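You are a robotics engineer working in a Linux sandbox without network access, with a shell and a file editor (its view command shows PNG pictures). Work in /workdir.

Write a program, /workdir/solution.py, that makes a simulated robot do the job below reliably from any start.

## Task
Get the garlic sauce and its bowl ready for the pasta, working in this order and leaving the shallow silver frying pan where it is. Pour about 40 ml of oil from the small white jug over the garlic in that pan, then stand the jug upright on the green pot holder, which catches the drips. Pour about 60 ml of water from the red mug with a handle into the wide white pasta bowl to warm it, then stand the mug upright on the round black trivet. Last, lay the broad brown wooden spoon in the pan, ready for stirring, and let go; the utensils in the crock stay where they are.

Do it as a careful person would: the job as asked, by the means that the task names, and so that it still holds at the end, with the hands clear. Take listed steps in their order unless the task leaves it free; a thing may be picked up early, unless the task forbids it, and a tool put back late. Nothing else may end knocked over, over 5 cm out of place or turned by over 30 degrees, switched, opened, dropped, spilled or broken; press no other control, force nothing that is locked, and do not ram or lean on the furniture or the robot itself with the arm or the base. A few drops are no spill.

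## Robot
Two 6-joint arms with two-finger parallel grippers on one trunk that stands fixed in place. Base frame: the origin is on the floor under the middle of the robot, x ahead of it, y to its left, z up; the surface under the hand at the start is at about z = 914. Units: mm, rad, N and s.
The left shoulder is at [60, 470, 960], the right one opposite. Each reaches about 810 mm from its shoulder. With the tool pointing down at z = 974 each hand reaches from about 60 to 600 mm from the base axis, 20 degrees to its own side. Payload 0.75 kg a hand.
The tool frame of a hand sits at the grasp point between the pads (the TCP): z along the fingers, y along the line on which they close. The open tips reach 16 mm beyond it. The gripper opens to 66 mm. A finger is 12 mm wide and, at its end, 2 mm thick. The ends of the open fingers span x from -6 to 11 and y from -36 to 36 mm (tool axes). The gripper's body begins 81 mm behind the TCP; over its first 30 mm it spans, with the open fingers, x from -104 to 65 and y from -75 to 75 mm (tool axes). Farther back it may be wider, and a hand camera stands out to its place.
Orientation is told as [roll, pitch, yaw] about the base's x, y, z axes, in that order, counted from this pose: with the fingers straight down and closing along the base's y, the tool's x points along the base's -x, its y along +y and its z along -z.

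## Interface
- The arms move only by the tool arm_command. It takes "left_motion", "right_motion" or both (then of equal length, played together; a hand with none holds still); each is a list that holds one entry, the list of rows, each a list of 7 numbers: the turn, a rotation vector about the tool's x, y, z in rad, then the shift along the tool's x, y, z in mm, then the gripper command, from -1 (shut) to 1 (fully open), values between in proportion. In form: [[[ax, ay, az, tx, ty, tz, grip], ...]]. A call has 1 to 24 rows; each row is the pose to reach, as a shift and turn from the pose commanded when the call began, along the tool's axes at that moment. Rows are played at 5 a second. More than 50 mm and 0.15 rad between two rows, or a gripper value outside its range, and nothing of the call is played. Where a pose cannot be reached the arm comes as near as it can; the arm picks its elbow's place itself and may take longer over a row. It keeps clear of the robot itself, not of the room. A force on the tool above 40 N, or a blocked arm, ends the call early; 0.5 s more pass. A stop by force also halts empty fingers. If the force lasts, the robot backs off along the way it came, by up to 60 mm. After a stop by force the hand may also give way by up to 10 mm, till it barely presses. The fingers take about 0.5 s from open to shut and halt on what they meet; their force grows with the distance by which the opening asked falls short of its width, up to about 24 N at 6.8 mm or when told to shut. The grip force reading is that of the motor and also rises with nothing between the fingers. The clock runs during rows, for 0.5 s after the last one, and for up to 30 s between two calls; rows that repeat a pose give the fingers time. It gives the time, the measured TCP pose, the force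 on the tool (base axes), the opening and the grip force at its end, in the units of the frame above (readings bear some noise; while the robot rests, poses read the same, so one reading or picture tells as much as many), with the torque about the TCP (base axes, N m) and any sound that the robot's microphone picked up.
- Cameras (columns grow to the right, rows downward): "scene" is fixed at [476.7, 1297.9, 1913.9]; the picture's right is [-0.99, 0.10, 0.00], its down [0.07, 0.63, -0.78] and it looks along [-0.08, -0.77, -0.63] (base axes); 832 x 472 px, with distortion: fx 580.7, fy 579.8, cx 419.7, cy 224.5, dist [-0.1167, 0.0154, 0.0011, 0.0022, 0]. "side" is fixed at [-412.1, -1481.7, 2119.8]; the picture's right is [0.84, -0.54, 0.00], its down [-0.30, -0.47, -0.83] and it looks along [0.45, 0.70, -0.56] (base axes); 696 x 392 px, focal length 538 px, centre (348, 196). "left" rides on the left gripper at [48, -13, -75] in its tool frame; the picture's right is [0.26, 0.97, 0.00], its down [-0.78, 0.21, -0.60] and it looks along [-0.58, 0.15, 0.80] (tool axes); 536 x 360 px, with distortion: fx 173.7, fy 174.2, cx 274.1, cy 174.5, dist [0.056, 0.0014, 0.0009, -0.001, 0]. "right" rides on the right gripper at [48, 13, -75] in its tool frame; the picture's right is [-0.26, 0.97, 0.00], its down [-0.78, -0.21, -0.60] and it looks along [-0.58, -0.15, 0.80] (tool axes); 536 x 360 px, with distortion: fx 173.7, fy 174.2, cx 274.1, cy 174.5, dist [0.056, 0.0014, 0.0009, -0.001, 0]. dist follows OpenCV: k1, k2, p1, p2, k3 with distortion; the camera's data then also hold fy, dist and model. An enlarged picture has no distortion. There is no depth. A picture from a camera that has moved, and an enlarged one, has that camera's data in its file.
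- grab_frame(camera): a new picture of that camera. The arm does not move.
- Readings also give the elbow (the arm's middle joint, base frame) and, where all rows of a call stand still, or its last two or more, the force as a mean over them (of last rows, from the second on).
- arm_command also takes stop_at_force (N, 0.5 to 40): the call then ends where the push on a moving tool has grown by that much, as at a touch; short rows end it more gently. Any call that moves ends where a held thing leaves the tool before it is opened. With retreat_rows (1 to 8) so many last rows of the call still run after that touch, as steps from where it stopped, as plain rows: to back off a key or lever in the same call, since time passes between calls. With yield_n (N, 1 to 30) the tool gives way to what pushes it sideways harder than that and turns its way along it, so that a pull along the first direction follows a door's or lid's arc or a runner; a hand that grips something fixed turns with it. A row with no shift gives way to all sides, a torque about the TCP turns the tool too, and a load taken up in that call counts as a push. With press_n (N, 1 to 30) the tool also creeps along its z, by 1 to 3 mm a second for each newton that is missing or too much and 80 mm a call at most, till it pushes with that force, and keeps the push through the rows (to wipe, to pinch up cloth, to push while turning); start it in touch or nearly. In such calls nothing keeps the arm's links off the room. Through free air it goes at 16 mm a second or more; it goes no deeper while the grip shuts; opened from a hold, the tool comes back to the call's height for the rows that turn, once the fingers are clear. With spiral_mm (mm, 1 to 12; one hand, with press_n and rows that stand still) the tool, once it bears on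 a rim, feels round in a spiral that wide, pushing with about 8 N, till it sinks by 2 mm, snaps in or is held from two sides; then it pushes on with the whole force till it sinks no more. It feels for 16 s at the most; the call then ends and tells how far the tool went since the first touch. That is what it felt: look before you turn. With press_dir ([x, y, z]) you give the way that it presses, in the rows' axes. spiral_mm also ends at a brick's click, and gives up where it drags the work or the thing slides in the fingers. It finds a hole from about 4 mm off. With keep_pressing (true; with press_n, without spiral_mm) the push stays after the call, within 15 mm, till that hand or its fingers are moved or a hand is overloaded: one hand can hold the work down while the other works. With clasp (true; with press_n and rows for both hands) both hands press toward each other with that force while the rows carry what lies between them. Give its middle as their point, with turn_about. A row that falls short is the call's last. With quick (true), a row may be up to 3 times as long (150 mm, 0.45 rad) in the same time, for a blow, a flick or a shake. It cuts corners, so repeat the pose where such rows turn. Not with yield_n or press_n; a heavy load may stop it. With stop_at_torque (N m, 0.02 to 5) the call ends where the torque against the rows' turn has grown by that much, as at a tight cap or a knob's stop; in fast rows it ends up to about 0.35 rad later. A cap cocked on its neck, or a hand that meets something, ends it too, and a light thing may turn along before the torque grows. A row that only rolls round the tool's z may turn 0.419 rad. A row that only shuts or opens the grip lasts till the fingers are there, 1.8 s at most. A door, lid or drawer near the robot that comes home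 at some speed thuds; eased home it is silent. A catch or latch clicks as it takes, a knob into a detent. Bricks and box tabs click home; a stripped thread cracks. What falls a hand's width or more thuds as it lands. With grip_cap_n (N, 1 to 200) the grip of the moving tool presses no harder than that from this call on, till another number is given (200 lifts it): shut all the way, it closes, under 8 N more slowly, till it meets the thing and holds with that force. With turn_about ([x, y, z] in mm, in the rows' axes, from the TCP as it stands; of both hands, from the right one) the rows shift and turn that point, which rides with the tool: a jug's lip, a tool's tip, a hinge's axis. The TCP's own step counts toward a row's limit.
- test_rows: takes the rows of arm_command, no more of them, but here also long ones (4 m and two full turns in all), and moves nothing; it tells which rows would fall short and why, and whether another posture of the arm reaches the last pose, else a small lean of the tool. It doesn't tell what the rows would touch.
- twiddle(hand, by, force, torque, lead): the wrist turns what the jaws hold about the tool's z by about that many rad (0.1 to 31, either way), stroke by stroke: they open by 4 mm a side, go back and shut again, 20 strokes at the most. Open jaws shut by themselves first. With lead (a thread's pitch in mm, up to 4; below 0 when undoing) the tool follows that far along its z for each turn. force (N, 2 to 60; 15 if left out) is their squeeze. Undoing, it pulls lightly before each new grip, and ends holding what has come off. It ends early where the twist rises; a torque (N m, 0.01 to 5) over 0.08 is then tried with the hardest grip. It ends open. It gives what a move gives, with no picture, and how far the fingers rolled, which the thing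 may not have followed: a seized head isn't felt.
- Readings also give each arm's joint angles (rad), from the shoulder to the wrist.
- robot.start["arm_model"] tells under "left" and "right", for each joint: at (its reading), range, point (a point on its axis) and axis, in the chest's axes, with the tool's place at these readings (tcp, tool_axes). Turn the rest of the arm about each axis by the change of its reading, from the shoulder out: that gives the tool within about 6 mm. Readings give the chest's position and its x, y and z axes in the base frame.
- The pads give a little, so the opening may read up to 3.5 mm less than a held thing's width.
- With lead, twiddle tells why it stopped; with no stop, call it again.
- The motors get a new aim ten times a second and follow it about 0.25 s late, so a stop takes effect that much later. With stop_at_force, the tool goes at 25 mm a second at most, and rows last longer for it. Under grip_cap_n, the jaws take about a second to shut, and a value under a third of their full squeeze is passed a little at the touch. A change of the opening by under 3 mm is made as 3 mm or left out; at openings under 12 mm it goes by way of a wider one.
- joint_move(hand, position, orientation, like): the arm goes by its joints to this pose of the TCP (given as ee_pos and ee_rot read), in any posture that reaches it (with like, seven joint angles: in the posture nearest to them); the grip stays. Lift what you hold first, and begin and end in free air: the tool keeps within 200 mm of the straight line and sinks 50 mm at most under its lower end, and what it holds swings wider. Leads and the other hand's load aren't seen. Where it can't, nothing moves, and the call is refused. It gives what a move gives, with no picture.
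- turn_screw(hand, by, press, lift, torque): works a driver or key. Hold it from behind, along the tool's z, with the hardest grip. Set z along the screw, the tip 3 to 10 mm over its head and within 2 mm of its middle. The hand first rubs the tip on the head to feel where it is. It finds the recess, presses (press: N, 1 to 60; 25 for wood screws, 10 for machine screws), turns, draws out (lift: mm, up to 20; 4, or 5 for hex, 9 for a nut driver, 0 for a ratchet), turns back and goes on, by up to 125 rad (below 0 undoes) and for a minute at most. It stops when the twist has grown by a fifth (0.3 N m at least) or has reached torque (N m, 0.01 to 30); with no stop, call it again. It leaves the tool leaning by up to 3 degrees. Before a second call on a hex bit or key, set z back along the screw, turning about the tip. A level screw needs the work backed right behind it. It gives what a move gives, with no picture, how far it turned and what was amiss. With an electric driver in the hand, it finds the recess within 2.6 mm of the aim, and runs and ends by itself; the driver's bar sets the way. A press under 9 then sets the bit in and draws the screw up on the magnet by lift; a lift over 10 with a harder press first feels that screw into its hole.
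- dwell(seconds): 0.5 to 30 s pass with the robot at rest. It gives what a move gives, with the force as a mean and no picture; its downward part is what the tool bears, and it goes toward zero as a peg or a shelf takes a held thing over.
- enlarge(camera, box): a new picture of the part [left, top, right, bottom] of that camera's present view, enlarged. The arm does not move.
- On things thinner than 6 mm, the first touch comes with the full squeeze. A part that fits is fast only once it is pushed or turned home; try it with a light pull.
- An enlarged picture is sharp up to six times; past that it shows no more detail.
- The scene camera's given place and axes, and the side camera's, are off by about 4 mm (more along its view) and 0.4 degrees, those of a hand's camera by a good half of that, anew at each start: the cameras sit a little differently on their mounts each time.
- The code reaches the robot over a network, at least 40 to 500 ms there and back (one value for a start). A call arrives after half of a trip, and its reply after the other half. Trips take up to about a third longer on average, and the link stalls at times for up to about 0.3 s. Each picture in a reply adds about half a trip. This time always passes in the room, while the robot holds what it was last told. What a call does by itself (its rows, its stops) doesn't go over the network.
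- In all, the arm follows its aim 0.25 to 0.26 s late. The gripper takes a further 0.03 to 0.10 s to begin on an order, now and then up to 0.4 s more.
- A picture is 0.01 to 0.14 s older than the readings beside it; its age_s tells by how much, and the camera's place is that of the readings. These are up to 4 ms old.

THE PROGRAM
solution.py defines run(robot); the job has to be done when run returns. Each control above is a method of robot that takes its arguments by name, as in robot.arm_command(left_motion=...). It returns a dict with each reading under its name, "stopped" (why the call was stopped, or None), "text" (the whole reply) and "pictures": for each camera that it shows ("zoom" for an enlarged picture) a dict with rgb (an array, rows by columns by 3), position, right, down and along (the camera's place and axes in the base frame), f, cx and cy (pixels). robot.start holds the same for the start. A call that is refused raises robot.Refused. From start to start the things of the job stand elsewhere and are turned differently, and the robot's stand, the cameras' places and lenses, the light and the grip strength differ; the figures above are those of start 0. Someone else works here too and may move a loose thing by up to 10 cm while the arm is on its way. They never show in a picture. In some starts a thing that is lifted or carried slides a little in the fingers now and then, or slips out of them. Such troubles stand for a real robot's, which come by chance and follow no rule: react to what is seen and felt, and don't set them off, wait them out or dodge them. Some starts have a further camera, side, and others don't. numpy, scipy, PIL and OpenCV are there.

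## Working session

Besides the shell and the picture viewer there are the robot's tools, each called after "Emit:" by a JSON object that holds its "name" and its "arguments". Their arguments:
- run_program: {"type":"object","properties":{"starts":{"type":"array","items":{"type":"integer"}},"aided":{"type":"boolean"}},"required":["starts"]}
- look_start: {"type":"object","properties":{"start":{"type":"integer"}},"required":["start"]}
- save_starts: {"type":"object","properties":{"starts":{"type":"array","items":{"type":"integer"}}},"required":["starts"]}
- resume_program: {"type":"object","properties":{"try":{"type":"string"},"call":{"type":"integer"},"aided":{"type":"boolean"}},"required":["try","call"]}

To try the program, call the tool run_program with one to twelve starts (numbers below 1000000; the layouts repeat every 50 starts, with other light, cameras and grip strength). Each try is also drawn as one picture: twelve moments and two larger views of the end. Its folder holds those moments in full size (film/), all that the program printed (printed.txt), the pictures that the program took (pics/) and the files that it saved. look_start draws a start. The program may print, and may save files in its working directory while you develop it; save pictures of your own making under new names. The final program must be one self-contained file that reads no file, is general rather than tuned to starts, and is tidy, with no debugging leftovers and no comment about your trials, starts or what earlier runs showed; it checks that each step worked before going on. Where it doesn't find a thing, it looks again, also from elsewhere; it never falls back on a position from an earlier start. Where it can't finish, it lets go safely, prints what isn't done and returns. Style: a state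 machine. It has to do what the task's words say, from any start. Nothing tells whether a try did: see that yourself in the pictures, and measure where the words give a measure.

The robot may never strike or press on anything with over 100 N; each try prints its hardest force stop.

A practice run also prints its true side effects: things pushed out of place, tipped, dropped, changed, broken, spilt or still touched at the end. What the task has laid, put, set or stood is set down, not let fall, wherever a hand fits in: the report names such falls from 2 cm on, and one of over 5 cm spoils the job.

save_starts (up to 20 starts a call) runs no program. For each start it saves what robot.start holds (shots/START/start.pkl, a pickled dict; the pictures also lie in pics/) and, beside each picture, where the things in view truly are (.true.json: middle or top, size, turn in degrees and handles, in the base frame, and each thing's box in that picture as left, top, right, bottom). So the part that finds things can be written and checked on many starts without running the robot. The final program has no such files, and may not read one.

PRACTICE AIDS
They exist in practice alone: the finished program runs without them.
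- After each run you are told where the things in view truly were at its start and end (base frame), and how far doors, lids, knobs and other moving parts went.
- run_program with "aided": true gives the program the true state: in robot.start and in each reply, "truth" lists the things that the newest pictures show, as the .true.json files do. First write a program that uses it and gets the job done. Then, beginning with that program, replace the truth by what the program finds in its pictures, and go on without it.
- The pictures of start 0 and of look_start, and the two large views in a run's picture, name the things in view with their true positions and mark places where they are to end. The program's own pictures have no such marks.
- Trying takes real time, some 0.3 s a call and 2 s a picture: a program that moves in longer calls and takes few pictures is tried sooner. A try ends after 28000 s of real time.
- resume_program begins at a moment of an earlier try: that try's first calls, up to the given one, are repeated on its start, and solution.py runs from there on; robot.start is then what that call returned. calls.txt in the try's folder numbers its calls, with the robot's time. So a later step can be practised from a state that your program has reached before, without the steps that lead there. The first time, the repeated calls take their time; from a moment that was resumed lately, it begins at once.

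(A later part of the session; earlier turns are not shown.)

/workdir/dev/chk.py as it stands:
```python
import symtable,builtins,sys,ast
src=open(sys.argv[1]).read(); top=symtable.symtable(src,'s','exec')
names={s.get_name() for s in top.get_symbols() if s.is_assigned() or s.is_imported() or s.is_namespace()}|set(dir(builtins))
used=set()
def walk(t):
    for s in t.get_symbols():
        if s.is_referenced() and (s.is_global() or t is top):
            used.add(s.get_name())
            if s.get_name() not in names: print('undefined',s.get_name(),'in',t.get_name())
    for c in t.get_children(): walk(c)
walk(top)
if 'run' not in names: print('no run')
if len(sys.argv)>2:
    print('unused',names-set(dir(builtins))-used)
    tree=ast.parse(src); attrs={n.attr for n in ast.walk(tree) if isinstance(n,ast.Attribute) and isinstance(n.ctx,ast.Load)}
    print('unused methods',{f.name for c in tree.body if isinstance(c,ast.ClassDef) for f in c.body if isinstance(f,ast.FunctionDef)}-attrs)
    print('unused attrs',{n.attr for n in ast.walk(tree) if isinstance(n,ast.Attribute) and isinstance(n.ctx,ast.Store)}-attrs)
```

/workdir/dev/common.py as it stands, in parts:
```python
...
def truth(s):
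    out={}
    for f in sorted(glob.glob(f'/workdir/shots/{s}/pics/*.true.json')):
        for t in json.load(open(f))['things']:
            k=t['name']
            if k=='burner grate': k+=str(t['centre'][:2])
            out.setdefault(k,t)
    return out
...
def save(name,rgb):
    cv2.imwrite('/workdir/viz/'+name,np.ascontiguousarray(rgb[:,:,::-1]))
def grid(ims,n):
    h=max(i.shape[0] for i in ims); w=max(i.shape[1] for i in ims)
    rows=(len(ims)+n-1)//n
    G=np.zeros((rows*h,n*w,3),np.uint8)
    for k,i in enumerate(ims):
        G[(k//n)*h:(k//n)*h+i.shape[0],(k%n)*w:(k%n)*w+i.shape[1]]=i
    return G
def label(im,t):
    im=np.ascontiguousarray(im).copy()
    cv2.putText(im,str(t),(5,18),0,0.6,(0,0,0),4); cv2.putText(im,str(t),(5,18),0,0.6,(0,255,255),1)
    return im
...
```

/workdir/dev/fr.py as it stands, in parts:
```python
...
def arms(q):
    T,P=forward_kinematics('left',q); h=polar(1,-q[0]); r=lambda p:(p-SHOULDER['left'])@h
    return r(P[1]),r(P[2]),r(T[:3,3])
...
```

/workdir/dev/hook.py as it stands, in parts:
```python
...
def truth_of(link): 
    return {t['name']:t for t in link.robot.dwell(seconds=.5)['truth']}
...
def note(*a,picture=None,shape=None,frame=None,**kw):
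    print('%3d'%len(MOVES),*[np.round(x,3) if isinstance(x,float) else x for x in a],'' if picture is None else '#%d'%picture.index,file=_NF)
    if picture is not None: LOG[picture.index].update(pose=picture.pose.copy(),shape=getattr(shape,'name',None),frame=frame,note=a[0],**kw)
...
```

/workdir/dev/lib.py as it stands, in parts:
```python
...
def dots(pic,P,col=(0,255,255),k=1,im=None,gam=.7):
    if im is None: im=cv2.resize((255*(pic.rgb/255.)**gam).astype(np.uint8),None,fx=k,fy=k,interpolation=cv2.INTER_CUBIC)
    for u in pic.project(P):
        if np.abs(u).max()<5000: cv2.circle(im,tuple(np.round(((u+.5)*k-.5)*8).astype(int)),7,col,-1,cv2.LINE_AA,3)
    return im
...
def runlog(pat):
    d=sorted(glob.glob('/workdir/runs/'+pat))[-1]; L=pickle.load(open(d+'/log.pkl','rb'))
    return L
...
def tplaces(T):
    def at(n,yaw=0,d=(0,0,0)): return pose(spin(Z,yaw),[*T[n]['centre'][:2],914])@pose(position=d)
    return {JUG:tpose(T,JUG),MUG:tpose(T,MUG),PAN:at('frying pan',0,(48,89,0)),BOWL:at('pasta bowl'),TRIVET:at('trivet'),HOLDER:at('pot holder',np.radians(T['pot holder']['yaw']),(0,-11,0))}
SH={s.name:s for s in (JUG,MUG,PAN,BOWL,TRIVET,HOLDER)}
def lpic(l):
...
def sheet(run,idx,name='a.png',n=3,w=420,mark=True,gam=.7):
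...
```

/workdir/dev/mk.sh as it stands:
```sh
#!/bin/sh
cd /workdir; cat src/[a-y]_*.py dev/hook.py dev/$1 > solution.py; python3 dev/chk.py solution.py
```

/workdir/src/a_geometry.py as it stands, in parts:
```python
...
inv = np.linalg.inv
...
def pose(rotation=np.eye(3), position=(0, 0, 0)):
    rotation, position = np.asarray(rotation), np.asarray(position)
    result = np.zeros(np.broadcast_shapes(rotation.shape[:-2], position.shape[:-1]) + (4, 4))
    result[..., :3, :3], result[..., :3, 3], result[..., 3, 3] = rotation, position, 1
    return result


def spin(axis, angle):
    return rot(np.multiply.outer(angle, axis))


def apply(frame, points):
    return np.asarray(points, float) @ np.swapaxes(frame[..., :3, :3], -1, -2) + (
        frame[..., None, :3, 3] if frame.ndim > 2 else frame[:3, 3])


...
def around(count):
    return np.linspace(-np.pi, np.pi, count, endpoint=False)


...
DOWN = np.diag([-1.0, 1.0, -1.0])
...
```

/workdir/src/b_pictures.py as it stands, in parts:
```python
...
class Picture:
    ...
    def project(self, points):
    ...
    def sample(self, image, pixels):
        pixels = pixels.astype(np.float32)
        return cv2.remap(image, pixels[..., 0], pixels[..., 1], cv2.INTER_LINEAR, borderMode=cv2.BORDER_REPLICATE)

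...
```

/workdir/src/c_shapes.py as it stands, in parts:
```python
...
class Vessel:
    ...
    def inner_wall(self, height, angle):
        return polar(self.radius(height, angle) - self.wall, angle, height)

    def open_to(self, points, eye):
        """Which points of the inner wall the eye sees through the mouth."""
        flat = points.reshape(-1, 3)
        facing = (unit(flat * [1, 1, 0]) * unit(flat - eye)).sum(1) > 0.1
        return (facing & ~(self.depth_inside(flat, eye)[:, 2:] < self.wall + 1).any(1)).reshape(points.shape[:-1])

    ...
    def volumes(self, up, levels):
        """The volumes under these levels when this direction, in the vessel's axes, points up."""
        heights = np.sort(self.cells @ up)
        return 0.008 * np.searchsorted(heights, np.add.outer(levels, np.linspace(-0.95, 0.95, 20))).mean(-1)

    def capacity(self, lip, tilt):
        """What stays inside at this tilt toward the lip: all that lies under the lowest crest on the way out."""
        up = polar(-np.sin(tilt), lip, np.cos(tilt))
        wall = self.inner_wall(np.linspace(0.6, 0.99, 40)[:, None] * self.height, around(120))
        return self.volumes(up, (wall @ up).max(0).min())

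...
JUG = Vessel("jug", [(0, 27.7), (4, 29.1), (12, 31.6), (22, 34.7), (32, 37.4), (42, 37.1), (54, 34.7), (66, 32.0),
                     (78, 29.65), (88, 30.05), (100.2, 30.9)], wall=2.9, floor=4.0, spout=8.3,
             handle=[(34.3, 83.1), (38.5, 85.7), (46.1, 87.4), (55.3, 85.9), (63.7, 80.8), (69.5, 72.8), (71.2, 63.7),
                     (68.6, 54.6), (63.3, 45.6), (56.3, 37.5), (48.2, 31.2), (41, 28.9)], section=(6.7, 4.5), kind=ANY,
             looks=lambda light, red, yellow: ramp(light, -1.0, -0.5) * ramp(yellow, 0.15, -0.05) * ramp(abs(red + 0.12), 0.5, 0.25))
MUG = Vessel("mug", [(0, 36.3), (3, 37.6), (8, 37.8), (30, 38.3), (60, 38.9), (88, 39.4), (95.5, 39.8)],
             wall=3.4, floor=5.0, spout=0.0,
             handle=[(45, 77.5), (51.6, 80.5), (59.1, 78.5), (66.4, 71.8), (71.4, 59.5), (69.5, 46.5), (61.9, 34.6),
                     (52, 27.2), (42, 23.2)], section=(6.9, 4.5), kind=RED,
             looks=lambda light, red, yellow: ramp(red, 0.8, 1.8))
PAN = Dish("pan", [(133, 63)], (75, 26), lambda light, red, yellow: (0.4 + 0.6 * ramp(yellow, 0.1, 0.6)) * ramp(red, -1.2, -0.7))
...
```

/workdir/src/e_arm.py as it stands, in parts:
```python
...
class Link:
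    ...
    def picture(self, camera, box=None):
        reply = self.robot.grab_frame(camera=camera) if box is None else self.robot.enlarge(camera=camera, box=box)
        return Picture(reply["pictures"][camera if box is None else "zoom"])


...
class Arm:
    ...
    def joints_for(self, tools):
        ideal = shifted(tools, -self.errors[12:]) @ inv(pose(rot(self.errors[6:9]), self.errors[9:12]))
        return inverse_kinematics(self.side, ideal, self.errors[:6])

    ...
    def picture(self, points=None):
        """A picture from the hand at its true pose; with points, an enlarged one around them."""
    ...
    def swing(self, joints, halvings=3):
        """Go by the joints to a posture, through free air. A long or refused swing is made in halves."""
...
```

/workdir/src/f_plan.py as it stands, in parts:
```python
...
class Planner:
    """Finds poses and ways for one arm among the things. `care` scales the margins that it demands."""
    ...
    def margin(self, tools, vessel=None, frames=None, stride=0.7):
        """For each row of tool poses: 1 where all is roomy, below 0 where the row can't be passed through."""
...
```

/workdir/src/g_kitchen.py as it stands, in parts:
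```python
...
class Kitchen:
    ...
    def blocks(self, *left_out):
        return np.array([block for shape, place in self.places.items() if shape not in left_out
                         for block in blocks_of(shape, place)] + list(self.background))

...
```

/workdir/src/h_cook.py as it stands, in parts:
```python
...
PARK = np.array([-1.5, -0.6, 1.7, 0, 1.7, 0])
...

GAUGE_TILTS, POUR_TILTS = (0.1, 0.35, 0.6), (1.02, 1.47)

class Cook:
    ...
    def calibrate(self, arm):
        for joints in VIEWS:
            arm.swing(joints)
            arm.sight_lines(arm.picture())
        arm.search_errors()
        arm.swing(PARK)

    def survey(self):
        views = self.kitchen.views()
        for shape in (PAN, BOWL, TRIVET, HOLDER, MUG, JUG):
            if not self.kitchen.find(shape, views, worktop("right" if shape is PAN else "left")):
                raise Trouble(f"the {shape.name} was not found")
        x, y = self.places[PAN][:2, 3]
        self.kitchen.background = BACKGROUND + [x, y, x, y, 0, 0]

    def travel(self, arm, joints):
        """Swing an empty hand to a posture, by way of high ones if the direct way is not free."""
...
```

View /workdir/viz/a.png

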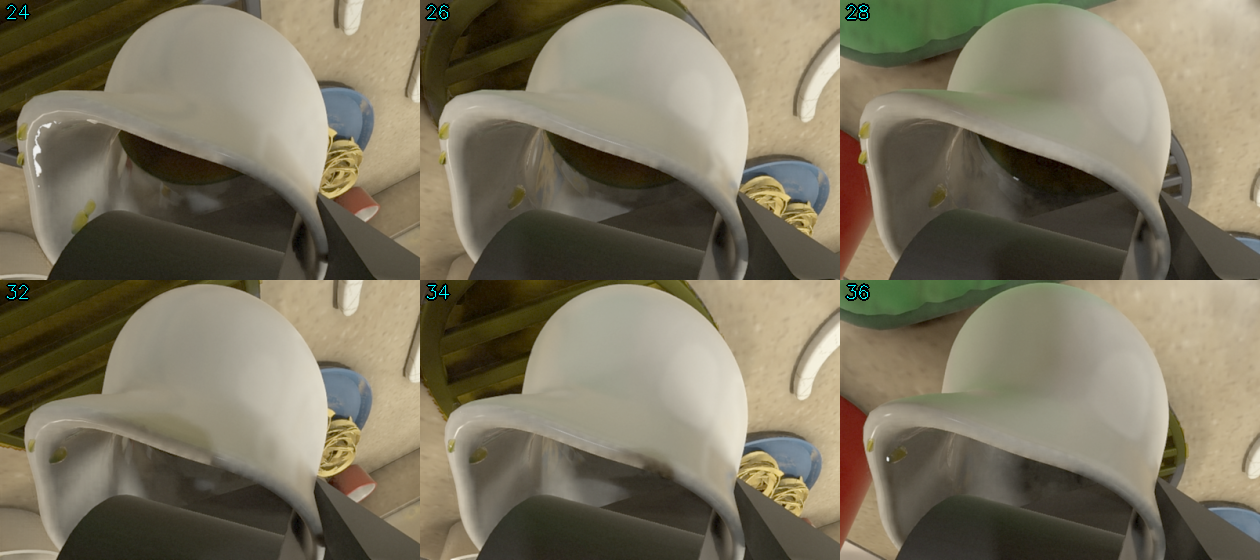

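```bash
cd /workdir; export OMP_NUM_THREADS=1; ls runs/029_start21; cat runs/029_start21/printed.txt | tail -20; cat > dev/t25.py <<'EOF'
from lib import *
L=runlog(sys.argv[1]); idx=[int(i) for i in sys.argv[2:]]; ims=[]
for i in idx:
    l=L[i]; p=lpic(l); v=SH[l['shape']]; f=l['frame']; up=f[2,:3]
    wall=v.inner_wall(np.arange(v.floor+2,v.height-4,0.2)[:,None],around(120)); vol=v.volumes(up,wall@up); k=420/max(p.size)
    im=cv2.resize((255*(p.rgb/255.)**.55).astype(np.uint8),None,fx=k,fy=k,interpolation=cv2.INTER_AREA)
    for V,c in ((30,(255,0,0)),(45,(0,255,0)),(60,(0,255,255)),(75,(255,0,255)),(100,(255,255,0))):
        j=abs(vol-V).argmin(0); P=wall[j,np.arange(120)][abs(vol-V).min(0)<1]
        P=P[v.open_to(P,apply(inv(f),p.eye))]
        if len(P): im=dots(p,apply(f,P),c,k=k,im=im)
    ims.append(label(im,i))
save('a.png',grid(ims,3))
EOF
cd dev; python3 t25.py 029_start21 16 18 20 28 26 24 36 34 32
```

```text
calls.txt
film
film.png
log.pkl
moves.pkl
notes.txt
pics
printed.txt
solution.py
solution.py:1311: RuntimeWarning: Mean of empty slice
  poured = np.nanmean(before - after)
Traceback (most recent call last):
  File "solution.py", line 1305, in dose
    self.tip(arm, pour, tilt, 0.025)
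    ~~~~~~~~^^^^^^^^^^^^^^^^^^^^^^^^
  File "solution.py", line 1278, in tip
    tilts = np.linspace(now, tilt, int(abs(tilt - now) / speed) + 2)[1:]
                                   ~~~^^^^^^^^^^^^^^^^^^^^^^^^^
ValueError: cannot convert float NaN to integer
```

View /workdir/viz/a.png

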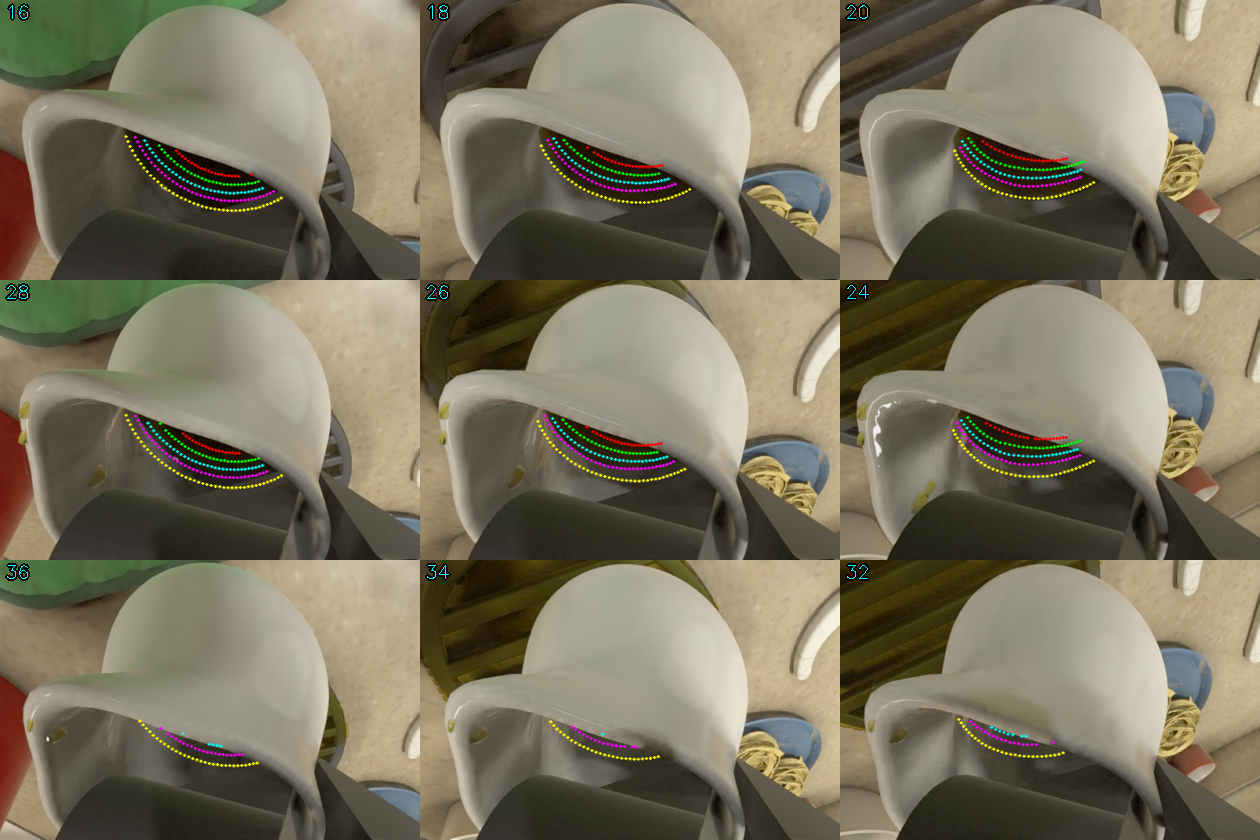

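```bash
cd /workdir; export OMP_NUM_THREADS=1; cat > dev/t26.py <<'EOF'
from lib import *
ims=[]
for spec in sys.argv[1:]:
    run,i=spec.split(':'); L=runlog(run); l=L[int(i)]; p=lpic(l); v=SH[l['shape']]; f=l['frame']; up=f[2,:3]
    wall=v.inner_wall(np.arange(v.floor+2,v.height-4,0.2)[:,None],around(60)); vol=v.volumes(up,wall@up); k=3
    im=cv2.resize((255*(p.rgb/255.)**.55).astype(np.uint8),None,fx=k,fy=k,interpolation=cv2.INTER_CUBIC)
    for V,c in ((30,(255,0,0)),(60,(0,255,255)),(100,(255,255,0))):
        j=abs(vol-V).argmin(0); P=wall[j,np.arange(60)][abs(vol-V).min(0)<1]
        P=P[v.open_to(P,apply(inv(f),p.eye))]
        if len(P): im=dots(p,apply(f,P),c,k=k,im=im)
    c=(p.project(apply(f,85*Z))*k).astype(int); x0=max(c[0]-210,0); y0=max(c[1]-170,0)
    ims.append(label(im[y0:y0+340,x0:x0+420].copy(),spec))
save('a.png',grid(ims,3))
EOF
grep "in hand" runs/029_start1/notes.txt | cut -c1-200 | awk '{print $NF,$(NF-3)}' | tr '\n' ' '; cd dev; python3 t26.py 029_start21:21 029_start21:29 029_start21:37 029_start1:23 029_start1:31 029_start1:39
```

```text
#14 0.7 #15 7.7 #17 19.9 #19 33.7 #21 58.1 #22 77.4 #23 34.3 #25 19.8 #27 6.0 #29 56.6 #30 78.1 #31 33.9 #33 19.9 #35 6.1 #37 57.6 #38 81.0 #39 34.3 #41 20.0 #43 6.3 #45 0.3 
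```

View /workdir/viz/a.png

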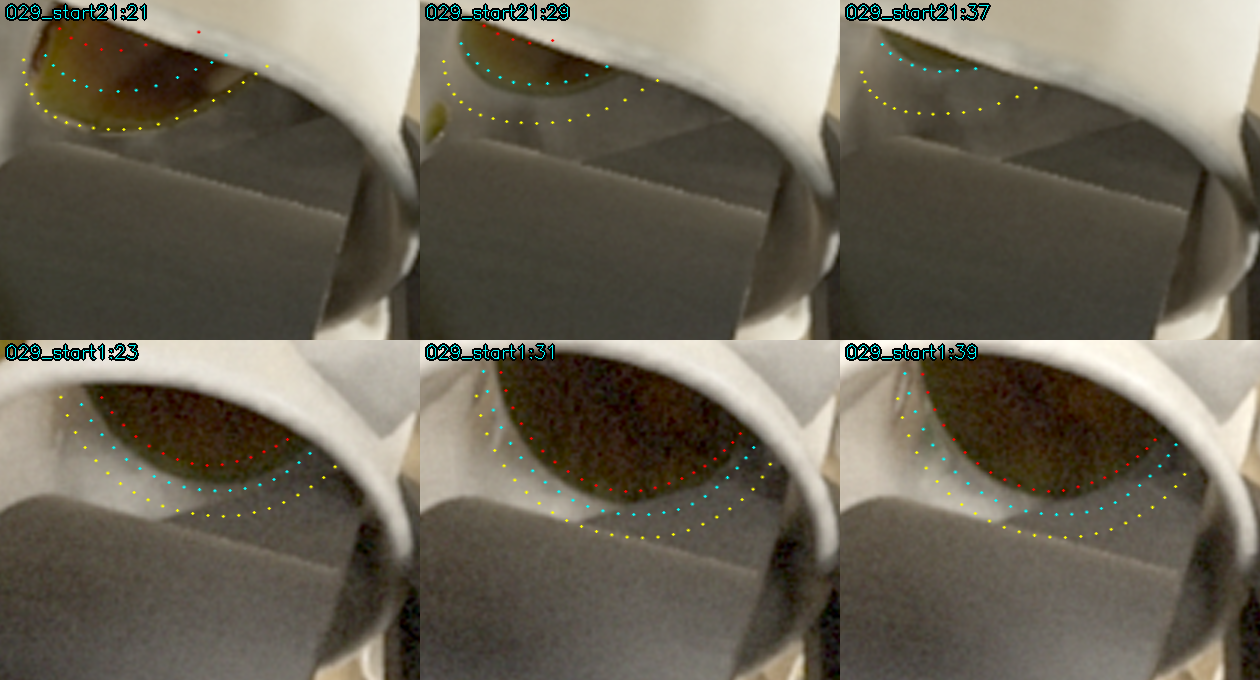

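```bash
cd /workdir; export OMP_NUM_THREADS=1; sed -i 's/GAUGE_TILTS, POUR_TILTS = (0.1, 0.35, 0.6)/GAUGE_TILTS, POUR_TILTS = (0.3, 0.6, 0.9)/' src/h_cook.py; ls runs | tr '\n' ' '; cat dev/common.py; cd dev; python3 - <<'EOF'
from lib import *
for s in (0,1,2,3,17,30):
    T=truth(s); print(s,{k:v for k,v in T['wooden spoon'].items() if k not in('name',)} if 'wooden spoon' in T else list(T), tplaces(T)[PAN][:3,3])
print([ (t,JUG.capacity(np.pi,t),MUG.capacity(np.pi,t)) for t in (.8,.9,1.02)])
EOF
ls ../runs/004*/ ../runs/005*/ | head -60; ls ../runs/005*/pics | head -50
```

```text
003_start0 004_start1 005_start8 006_start8 007_start1 007_start17 008_start17 008_start3 009_start17 009_start3 010_start52 010_start55 010_start56 010_start59 010_start60 010_start71 010_start73 010_start74 010_start80 010_start83 011_start1 012_start1 013_start1 013_start9 014_start1 014_start14 014_start9 015_start14 015_start15 015_start22 015_start8 016_start22 016_start8 016_start9 017_start9 018_start9 019_start9 020_start8 021_start1 021_start12 021_start15 021_start22 021_start3 022_start8 022_start9 023_start8 024_start14 024_start9 025_start9 026_start9 027_start9 028_start14 028_start9 029_start1 029_start13 029_start21 029_start8 import pickle, json, glob, os, numpy as np, cv2
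def load(s):
    return pickle.load(open(f'/workdir/shots/{s}/start.pkl','rb'))
def truth(s):
    out={}
    for f in sorted(glob.glob(f'/workdir/shots/{s}/pics/*.true.json')):
        for t in json.load(open(f))['things']:
            k=t['name']
            if k=='burner grate': k+=str(t['centre'][:2])
            out.setdefault(k,t)
    return out
def starts():
    return sorted(int(os.path.basename(p)) for p in glob.glob('/workdir/shots/*'))
def save(name,rgb):
    cv2.imwrite('/workdir/viz/'+name,np.ascontiguousarray(rgb[:,:,::-1]))
def grid(ims,n):
    h=max(i.shape[0] for i in ims); w=max(i.shape[1] for i in ims)
    rows=(len(ims)+n-1)//n
    G=np.zeros((rows*h,n*w,3),np.uint8)
    for k,i in enumerate(ims):
        G[(k//n)*h:(k//n)*h+i.shape[0],(k%n)*w:(k%n)*w+i.shape[1]]=i
    return G
def label(im,t):
    im=np.ascontiguousarray(im).copy()
    cv2.putText(im,str(t),(5,18),0,0.6,(0,0,0),4); cv2.putText(im,str(t),(5,18),0,0.6,(0,255,255),1)
    return im
def rd(p): return cv2.imread(p)[:,:,::-1].copy()
def rpic(p):
    d=json.load(open(p[:-4]+'.json')); d={k:(np.array(v) if isinstance(v,list) else v) for k,v in d.items()}; d['rgb']=rd(p); return d
def lastrun(k=-1): return sorted(glob.glob('/workdir/runs/*'))[k]
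def rlog(k=-1):
    p=lastrun(k) if k<0 else glob.glob(f'/workdir/runs/{k:03d}_*')[0]
    return pickle.load(open(glob.glob(p+'/**/log.pkl',recursive=True)[0],'rb'))
def dlog(d): return pickle.load(open(glob.glob('/workdir/runs/'+d+'/log.pkl')[0],'rb'))
COL=[(220,0,0),(0,150,0),(0,0,255),(200,120,0),(160,0,200),(0,170,170),(90,90,90),(255,100,150),(100,60,0),(0,0,0)]
def plot(pts,w=480,h=330,title=''):
    """pts: (x,y,colour index,marker: o filled, c hollow, + cross)"""
    im=np.full((h,w,3),255,np.uint8); P=np.array([p[:2] for p in pts],float); lo,hi=P.min(0),P.max(0); pad=(hi-lo)*.08+1e-6; lo=lo-pad; hi=hi+pad
    f=lambda x,y:(int(35+(x-lo[0])/(hi[0]-lo[0])*(w-40)),int(h-20-(y-lo[1])/(hi[1]-lo[1])*(h-25)))
    for a in (0,1):
        st=10**np.floor(np.log10((hi-lo)[a]/3)); st*=[1,2,5][int(np.searchsorted([2.5,5.5],(hi-lo)[a]/3/st))]
        for v in np.arange(np.ceil(lo[a]/st)*st,hi[a],st):
            p,q=(f(v,lo[1]),f(v,hi[1])) if a==0 else (f(lo[0],v),f(hi[0],v)); cv2.line(im,p,q,(225,225,225)); cv2.putText(im,'%g'%round(v,4),(p[0]-10,h-5) if a==0 else (0,p[1]+4),0,.38,(0,0,0))
    for x,y,c,m in pts:
        if m=='+': cv2.drawMarker(im,f(x,y),COL[c%10],0,7)
        else: cv2.circle(im,f(x,y),3,COL[c%10],-1 if m=='o' else 1)
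    cv2.putText(im,title,(45,15),0,.5,(0,0,0)); return im
0 {'centre': [538.0, -544.0, 943.0], 'size': [305.0, 72.0, 10.0], 'yaw': -90.0, 'tilt': 21, 'foot_top_z': [922.0, 963.0]} [ 427. -153.  914.]
1 {'centre': [538.0, -494.0, 943.0], 'size': [305.0, 72.0, 10.0], 'yaw': -90.0, 'tilt': 21, 'foot_top_z': [922.0, 963.0]} [ 427. -103.  914.]
2 {'centre': [738.0, -544.0, 943.0], 'size': [305.0, 72.0, 10.0], 'yaw': -90.0, 'tilt': 21, 'foot_top_z': [922.0, 963.0]} [ 627. -153.  914.]
3 {'centre': [588.0, -494.0, 943.0], 'size': [305.0, 72.0, 10.0], 'yaw': -90.0, 'tilt': 21, 'foot_top_z': [922.0, 963.0]} [ 477. -103.  914.]
17 {'centre': [538.0, -494.0, 943.0], 'size': [305.0, 72.0, 10.0], 'yaw': -90.0, 'tilt': 21, 'foot_top_z': [922.0, 963.0]} [ 427. -103.  914.]
30 {'centre': [688.0, -594.0, 943.0], 'size': [305.0, 72.0, 10.0], 'yaw': -90.0, 'tilt': 21, 'foot_top_z': [922.0, 963.0]} [ 577. -203.  914.]
[(0.8, np.float64(177.8496), np.float64(200.8288)), (0.9, np.float64(151.4856), np.float64(168.6688)), (1.02, np.float64(114.27680000000001), np.float64(124.5664))]
../runs/004_start1/:
calls.txt
film
film.png
log.pkl
pics
printed.txt
solution.py

../runs/005_start8/:
calls.txt
film
film.png
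log.pkl
pics
printed.txt
solution.py
000_left.json
000_left.png
000_right.json
000_right.png
000_scene.json
000_scene.png
000_side.json
000_side.png
002_zoom.json
002_zoom.png
005_zoom.json
005_zoom.png
007_zoom.json
007_zoom.png
010_zoom.json
010_zoom.png
012_zoom.json
012_zoom.png
015_zoom.json
015_zoom.png
017_zoom.json
017_zoom.png
019_zoom.json
019_zoom.png
022_zoom.json
022_zoom.png
```

```bash
cd /workdir/dev; export OMP_NUM_THREADS=1; python3 - <<'EOF'
from lib import *
for r in ('004_start1','005_start8'):
    L=runlog(r)
    for i,l in enumerate(L):
        if l.get('camera')=='right' or 'spoon' in str(l.get('tag')): print(r,i,l.get('camera'),l.get('tag'),l.get('zoom'),list(l)[:8] if i==0 else '',np.round(l['pic']['position']),np.round(l['pic']['along'],2))
EOF
```

```text
005_start8 5 None spoon None  [ 499. -443. 1217.] [ 0.37 -0.19 -0.91]
005_start8 6 None spoon None  [ 391. -445. 1062.] [ 0.92 -0.06 -0.4 ]
005_start8 7 None spoon None  [ 385. -355. 1067.] [ 0.92 -0.06 -0.39]
005_start8 8 None spoon None  [ 390. -514. 1065.] [ 0.92 -0.05 -0.39]
```

```bash
cd /workdir/dev; export OMP_NUM_THREADS=1; python3 - <<'EOF'
from lib import *
L=runlog('005_start8'); print(list(L[5]))
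ims=[]
for i in (5,6,7,8):
    d=L[i]['pic']; rgb=d['rgb'] if d['rgb'].ndim==3 else cv2.imdecode(d['rgb'],1); print(rgb.shape,d['f'])
    ims.append(label(cv2.resize((255*(rgb/255.)**.7).astype(np.uint8),(720,int(720*rgb.shape[0]/rgb.shape[1])),interpolation=cv2.INTER_CUBIC),i))
save('a.png',grid(ims,2))
EOF
```

```text
['tag', 'pic', 'truth', 'read', 'cmd']
(357, 536, 3) 288.3
(357, 536, 3) 233.1
(357, 536, 3) 492.0
(357, 536, 3) 480.9
```

View /workdir/viz/a.png

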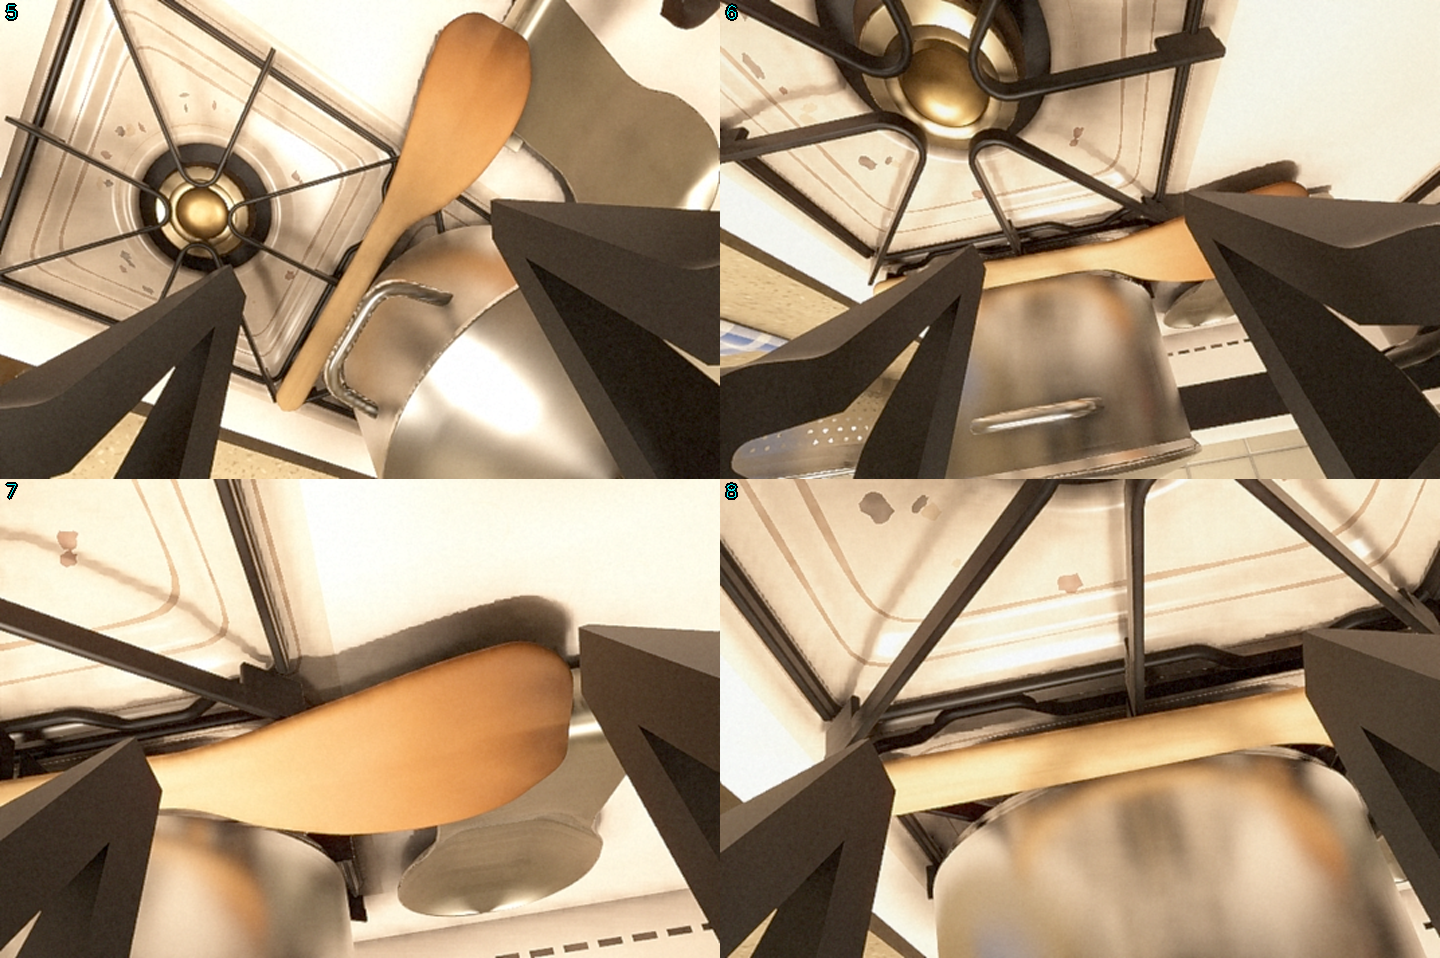

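```bash
cd /workdir; export OMP_NUM_THREADS=1; cat > dev/e15.py <<'EOF'
def run2(robot):
    c=Cook(robot); c.arms['left'].swing(PARK); a=c.arms['right']; c.calibrate(a)
    c.survey(); P=c.places; T=truth_of(c.link); sp=np.array(T['wooden spoon']['centre'],float)
    pl=Planner(a,c.kitchen.blocks(),1); neck=sp+[0,40,5]
    for tag,pt,D,slant,side in [('pan',P[PAN][:3,3]+50*Z,170,.3,-2.6),('top',sp,230,.2,np.pi),('perp',sp+[0,10,0],190,.4,np.pi),('front',neck,110,.9,np.pi),('left',neck,130,.9,1.9),('left2',neck,130,.6,2.3),('right',neck,130,.9,-2.5),('near',neck,70,.5,2.8)]:
        tools=pose(spin(Z,side)@spin(Y,slant)@DOWN@spin(Z,around(24)),pt)@pose(position=-D*Z)
        m=pl.margin(tools[:,None]); q=a.joints_for(tools)[0]
        want=abs(tools[:,1,1]) if tag in('top','perp','front') else abs(tools[:,0,1])
        k=np.argmax(np.minimum(m,.6)*3+want+.3*tools[:,2,0]); note(tag,m[k],q[k])
        if m[k]<0: continue
        STATE['tag']=tag; c.travel(a,q[k]); p=a.picture(); note(tag,picture=p)
        if tag!='pan':
            p=a.picture(sp+np.array([[x,y,0] for x in(-45,45) for y in(-155,155)])); note(tag,picture=p)
            p=a.picture(neck+np.array([[x,y,0] for x in(-50,50) for y in(-55,55)])); note(tag,picture=p)
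    c.travel(a,PARK)
EOF
dev/mk.sh e15.py
```

```text
(no output)
```

Emit:
{"name": "run_program", "arguments": {"starts": [3], "aided": true}}

```text
start 3: the program ran to its end; ended at 83 s after 61 calls; force stops 0; side effects: none; picture: runs/030_start3/film.png
truly, at the start (base frame, mm): milk jug middle [357.0, 157.0, 964.0], turned -165.0 degrees; frying pan middle [429.0, -192.0, 978.0], turned -118.0 degrees; pot holder middle [410.0, 330.0, 920.0], turned -90.0 degrees; mug middle [535.0, 180.0, 961.0], turned -178.0 degrees; pasta bowl middle [408.0, 608.0, 936.0], turned -95.0 degrees; trivet middle [610.0, 330.0, 923.0], turned -90.0 degrees; wooden spoon middle [588.0, -494.0, 943.0], turned -90.0 degrees; burner grate middle [472.0, -538.0, 922.0], turned -90.0 degrees; front right burner knob middle [303.0, -519.0, 838.0], turned to 0.0 degrees (shut 0.0, open 165.0); back right burner knob middle [303.0, -619.0, 838.0], turned to 0.0 degrees (shut 0.0, open 165.0); oven knob middle [303.0, -317.0, 838.0], turned to 0.0 degrees (shut 0.0, open 265.0); stock pot lid middle [699.0, -538.0, 1094.0], turned 0.0 degrees; back left burner knob middle [303.0, -15.0, 838.0], turned to 0.0 degrees (shut 0.0, open 165.0); stock pot middle [699.0, -538.0, 1003.0], turned 0.0 degrees
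truly, at the end (base frame, mm): milk jug middle [357.0, 157.0, 964.0], turned -165.0 degrees; frying pan middle [429.0, -192.0, 978.0], turned -118.0 degrees; pot holder middle [410.0, 330.0, 920.0], turned -90.0 degrees; mug middle [535.0, 180.0, 961.0], turned -178.0 degrees; pasta bowl middle [408.0, 608.0, 936.0], turned -95.0 degrees; trivet middle [610.0, 330.0, 923.0], turned -90.0 degrees; wooden spoon middle [588.0, -494.0, 943.0], turned -90.0 degrees
truly, parts that move: front right burner knob turns from 0 (shut) to 165 (open) degrees: 0 at the start, 0 to 0 on the way, 0 at the end; back right burner knob turns from 0 (shut) to 165 (open) degrees: 0 at the start, 0 to 0 on the way, 0 at the end; oven knob turns from 0 (shut) to 265 (open) degrees: 0 at the start, 0 to 0 on the way, 0 at the end; back left burner knob turns from 0 (shut) to 165 (open) degrees: 0 at the start, 0 to 0 on the way, 0 at the end; front left burner knob turns from 0 (shut) to 165 (open) degrees: 0 at the start, 0 to 0 on the way, 0 at the end
```

```bash
cd /workdir/dev; export OMP_NUM_THREADS=1; cat ../runs/030_start3/notes.txt | cut -c1-120; python3 - <<'EOF'
from lib import *
L=runlog('030_start3'); idx=[i for i,l in enumerate(L) if l['tag'] in('top','perp','front','left','left2','right','near') and l['zoom']]
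print(idx); sheet(L,idx[1::2]+idx[0:4:2],n=3,w=500,gam=.6)
EOF
```

```text
  9 found pan [0.19 0.34] [ 475.69 -109.68  914.  ] 0.0 
  9 found bowl [0.41 0.62] [405.13 605.99 914.  ] 0.0 
  9 found trivet [0.41 0.3 ] [608.37 332.   914.  ] 0.0 
  9 found pot holder [0.37 0.34] [394.75 329.3  914.  ] 0.0 
  9 examine mug [0.21 0.27] [551.04 174.79 914.  ] 0.496 [551.5  177.86 914.79] 
  9 found mug [0.21 0.27] [551.5  177.86 914.  ] -178.733 
  9 examine jug [0.39 0.2 ] [372.03 159.52 914.  ] 0.505 [372.77 157.94 913.1 ] 
  9 found jug [0.39 0.2 ] [372.77 157.94 914.  ] -165.483 
  9 pan 0.341 [ 0.73  0.35  0.9  -0.01  1.6  -0.8 ] 
 11 pan #11
 11 top -1.05 [-0.07  0.5   0.48  0.06  1.97 -0.01] 
 11 perp 1.0 [-0.06  0.08  1.34  0.07  1.34 -2.62] 
 12 perp #12
 12 perp #13
 12 perp #14
 12 front 0.211 [ 0.03 -0.15  2.15 -0.12  0.26 -2.91] 
 15 front #15
 15 front #16
 15 front #17
 15 left 0.235 [ 0.51  0.6   1.06 -0.84  1.69  2.32] 
 17 left #18
 17 left #19
 17 left #20
 17 left2 1.0 [ 0.34  0.26  1.37 -0.52  1.33 -1.29] 
 20 left2 #21
 20 left2 #22
 20 left2 #23
 20 right 0.749 [-0.43  0.03  1.9   1.03  0.96  1.12] 
 23 right #24
 23 right #25
 23 right #26
 23 near 1.0 [ 0.12  0.2   1.57 -0.23  0.95 -1.46] 
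 26 near #27
 26 near #28
 26 near #29
[13, 14, 16, 17, 19, 20, 22, 23, 25, 26, 28, 29]
```

View /workdir/viz/a.png

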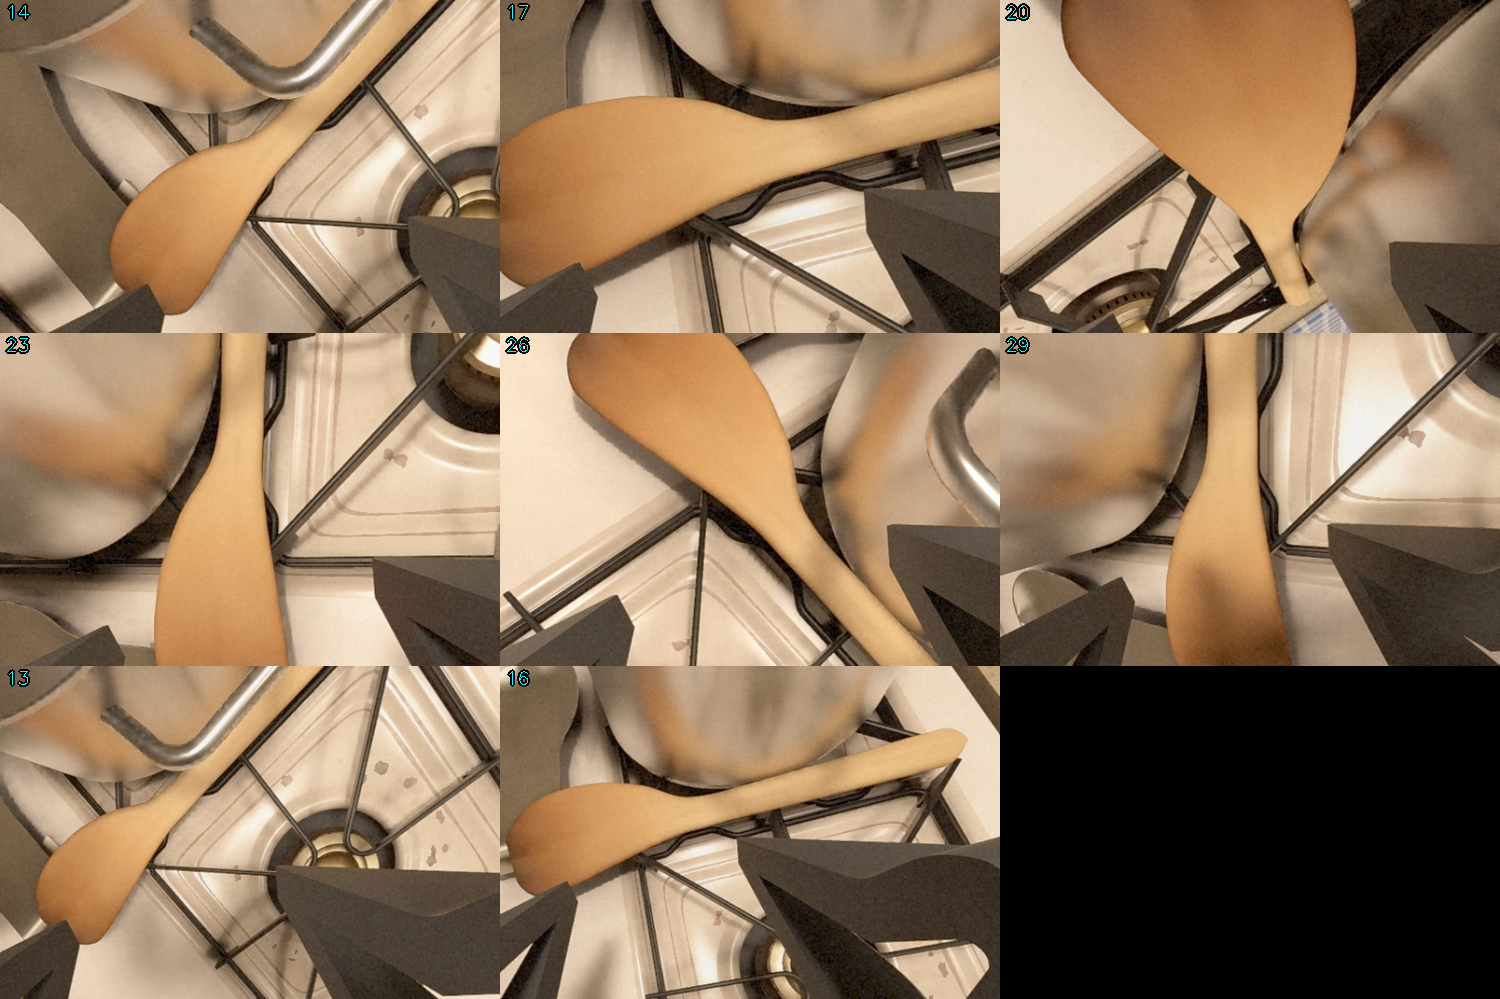

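```bash
cd /workdir/dev; export OMP_NUM_THREADS=1; cat > t27.py <<'EOF'
from lib import *
L=runlog('030_start3'); ims=[]
F=pose(spin(Y,-np.radians(21))@spin(Z,np.pi/2),[588,-494,943])   # x toward the blade's tip
k=3; gx,gy=np.meshgrid(np.arange(-175,175,1/k),np.arange(55,-55,-1/k)); G=np.stack([gx,gy,0*gx],-1)
for i in (13,16,19,22,25,28):
    p=lpic(L[i]); im=p.sample((255*(p.rgb/255.)**.6).astype(np.uint8),p.project(apply(F,G)))
    for x in range(-150,151,50): cv2.line(im,((x+175)*k,0),((x+175)*k,400),(0,255,255),1)
    for y in (-30,0,30): cv2.line(im,(0,(55-y)*k),(2000,(55-y)*k),(0,255,255),1)
    ims.append(label(cv2.resize(im,None,fx=.7,fy=.7,interpolation=cv2.INTER_AREA),i))
save('a.png',grid(ims,2))
EOF
python3 t27.py
```

```text
(no output)
```

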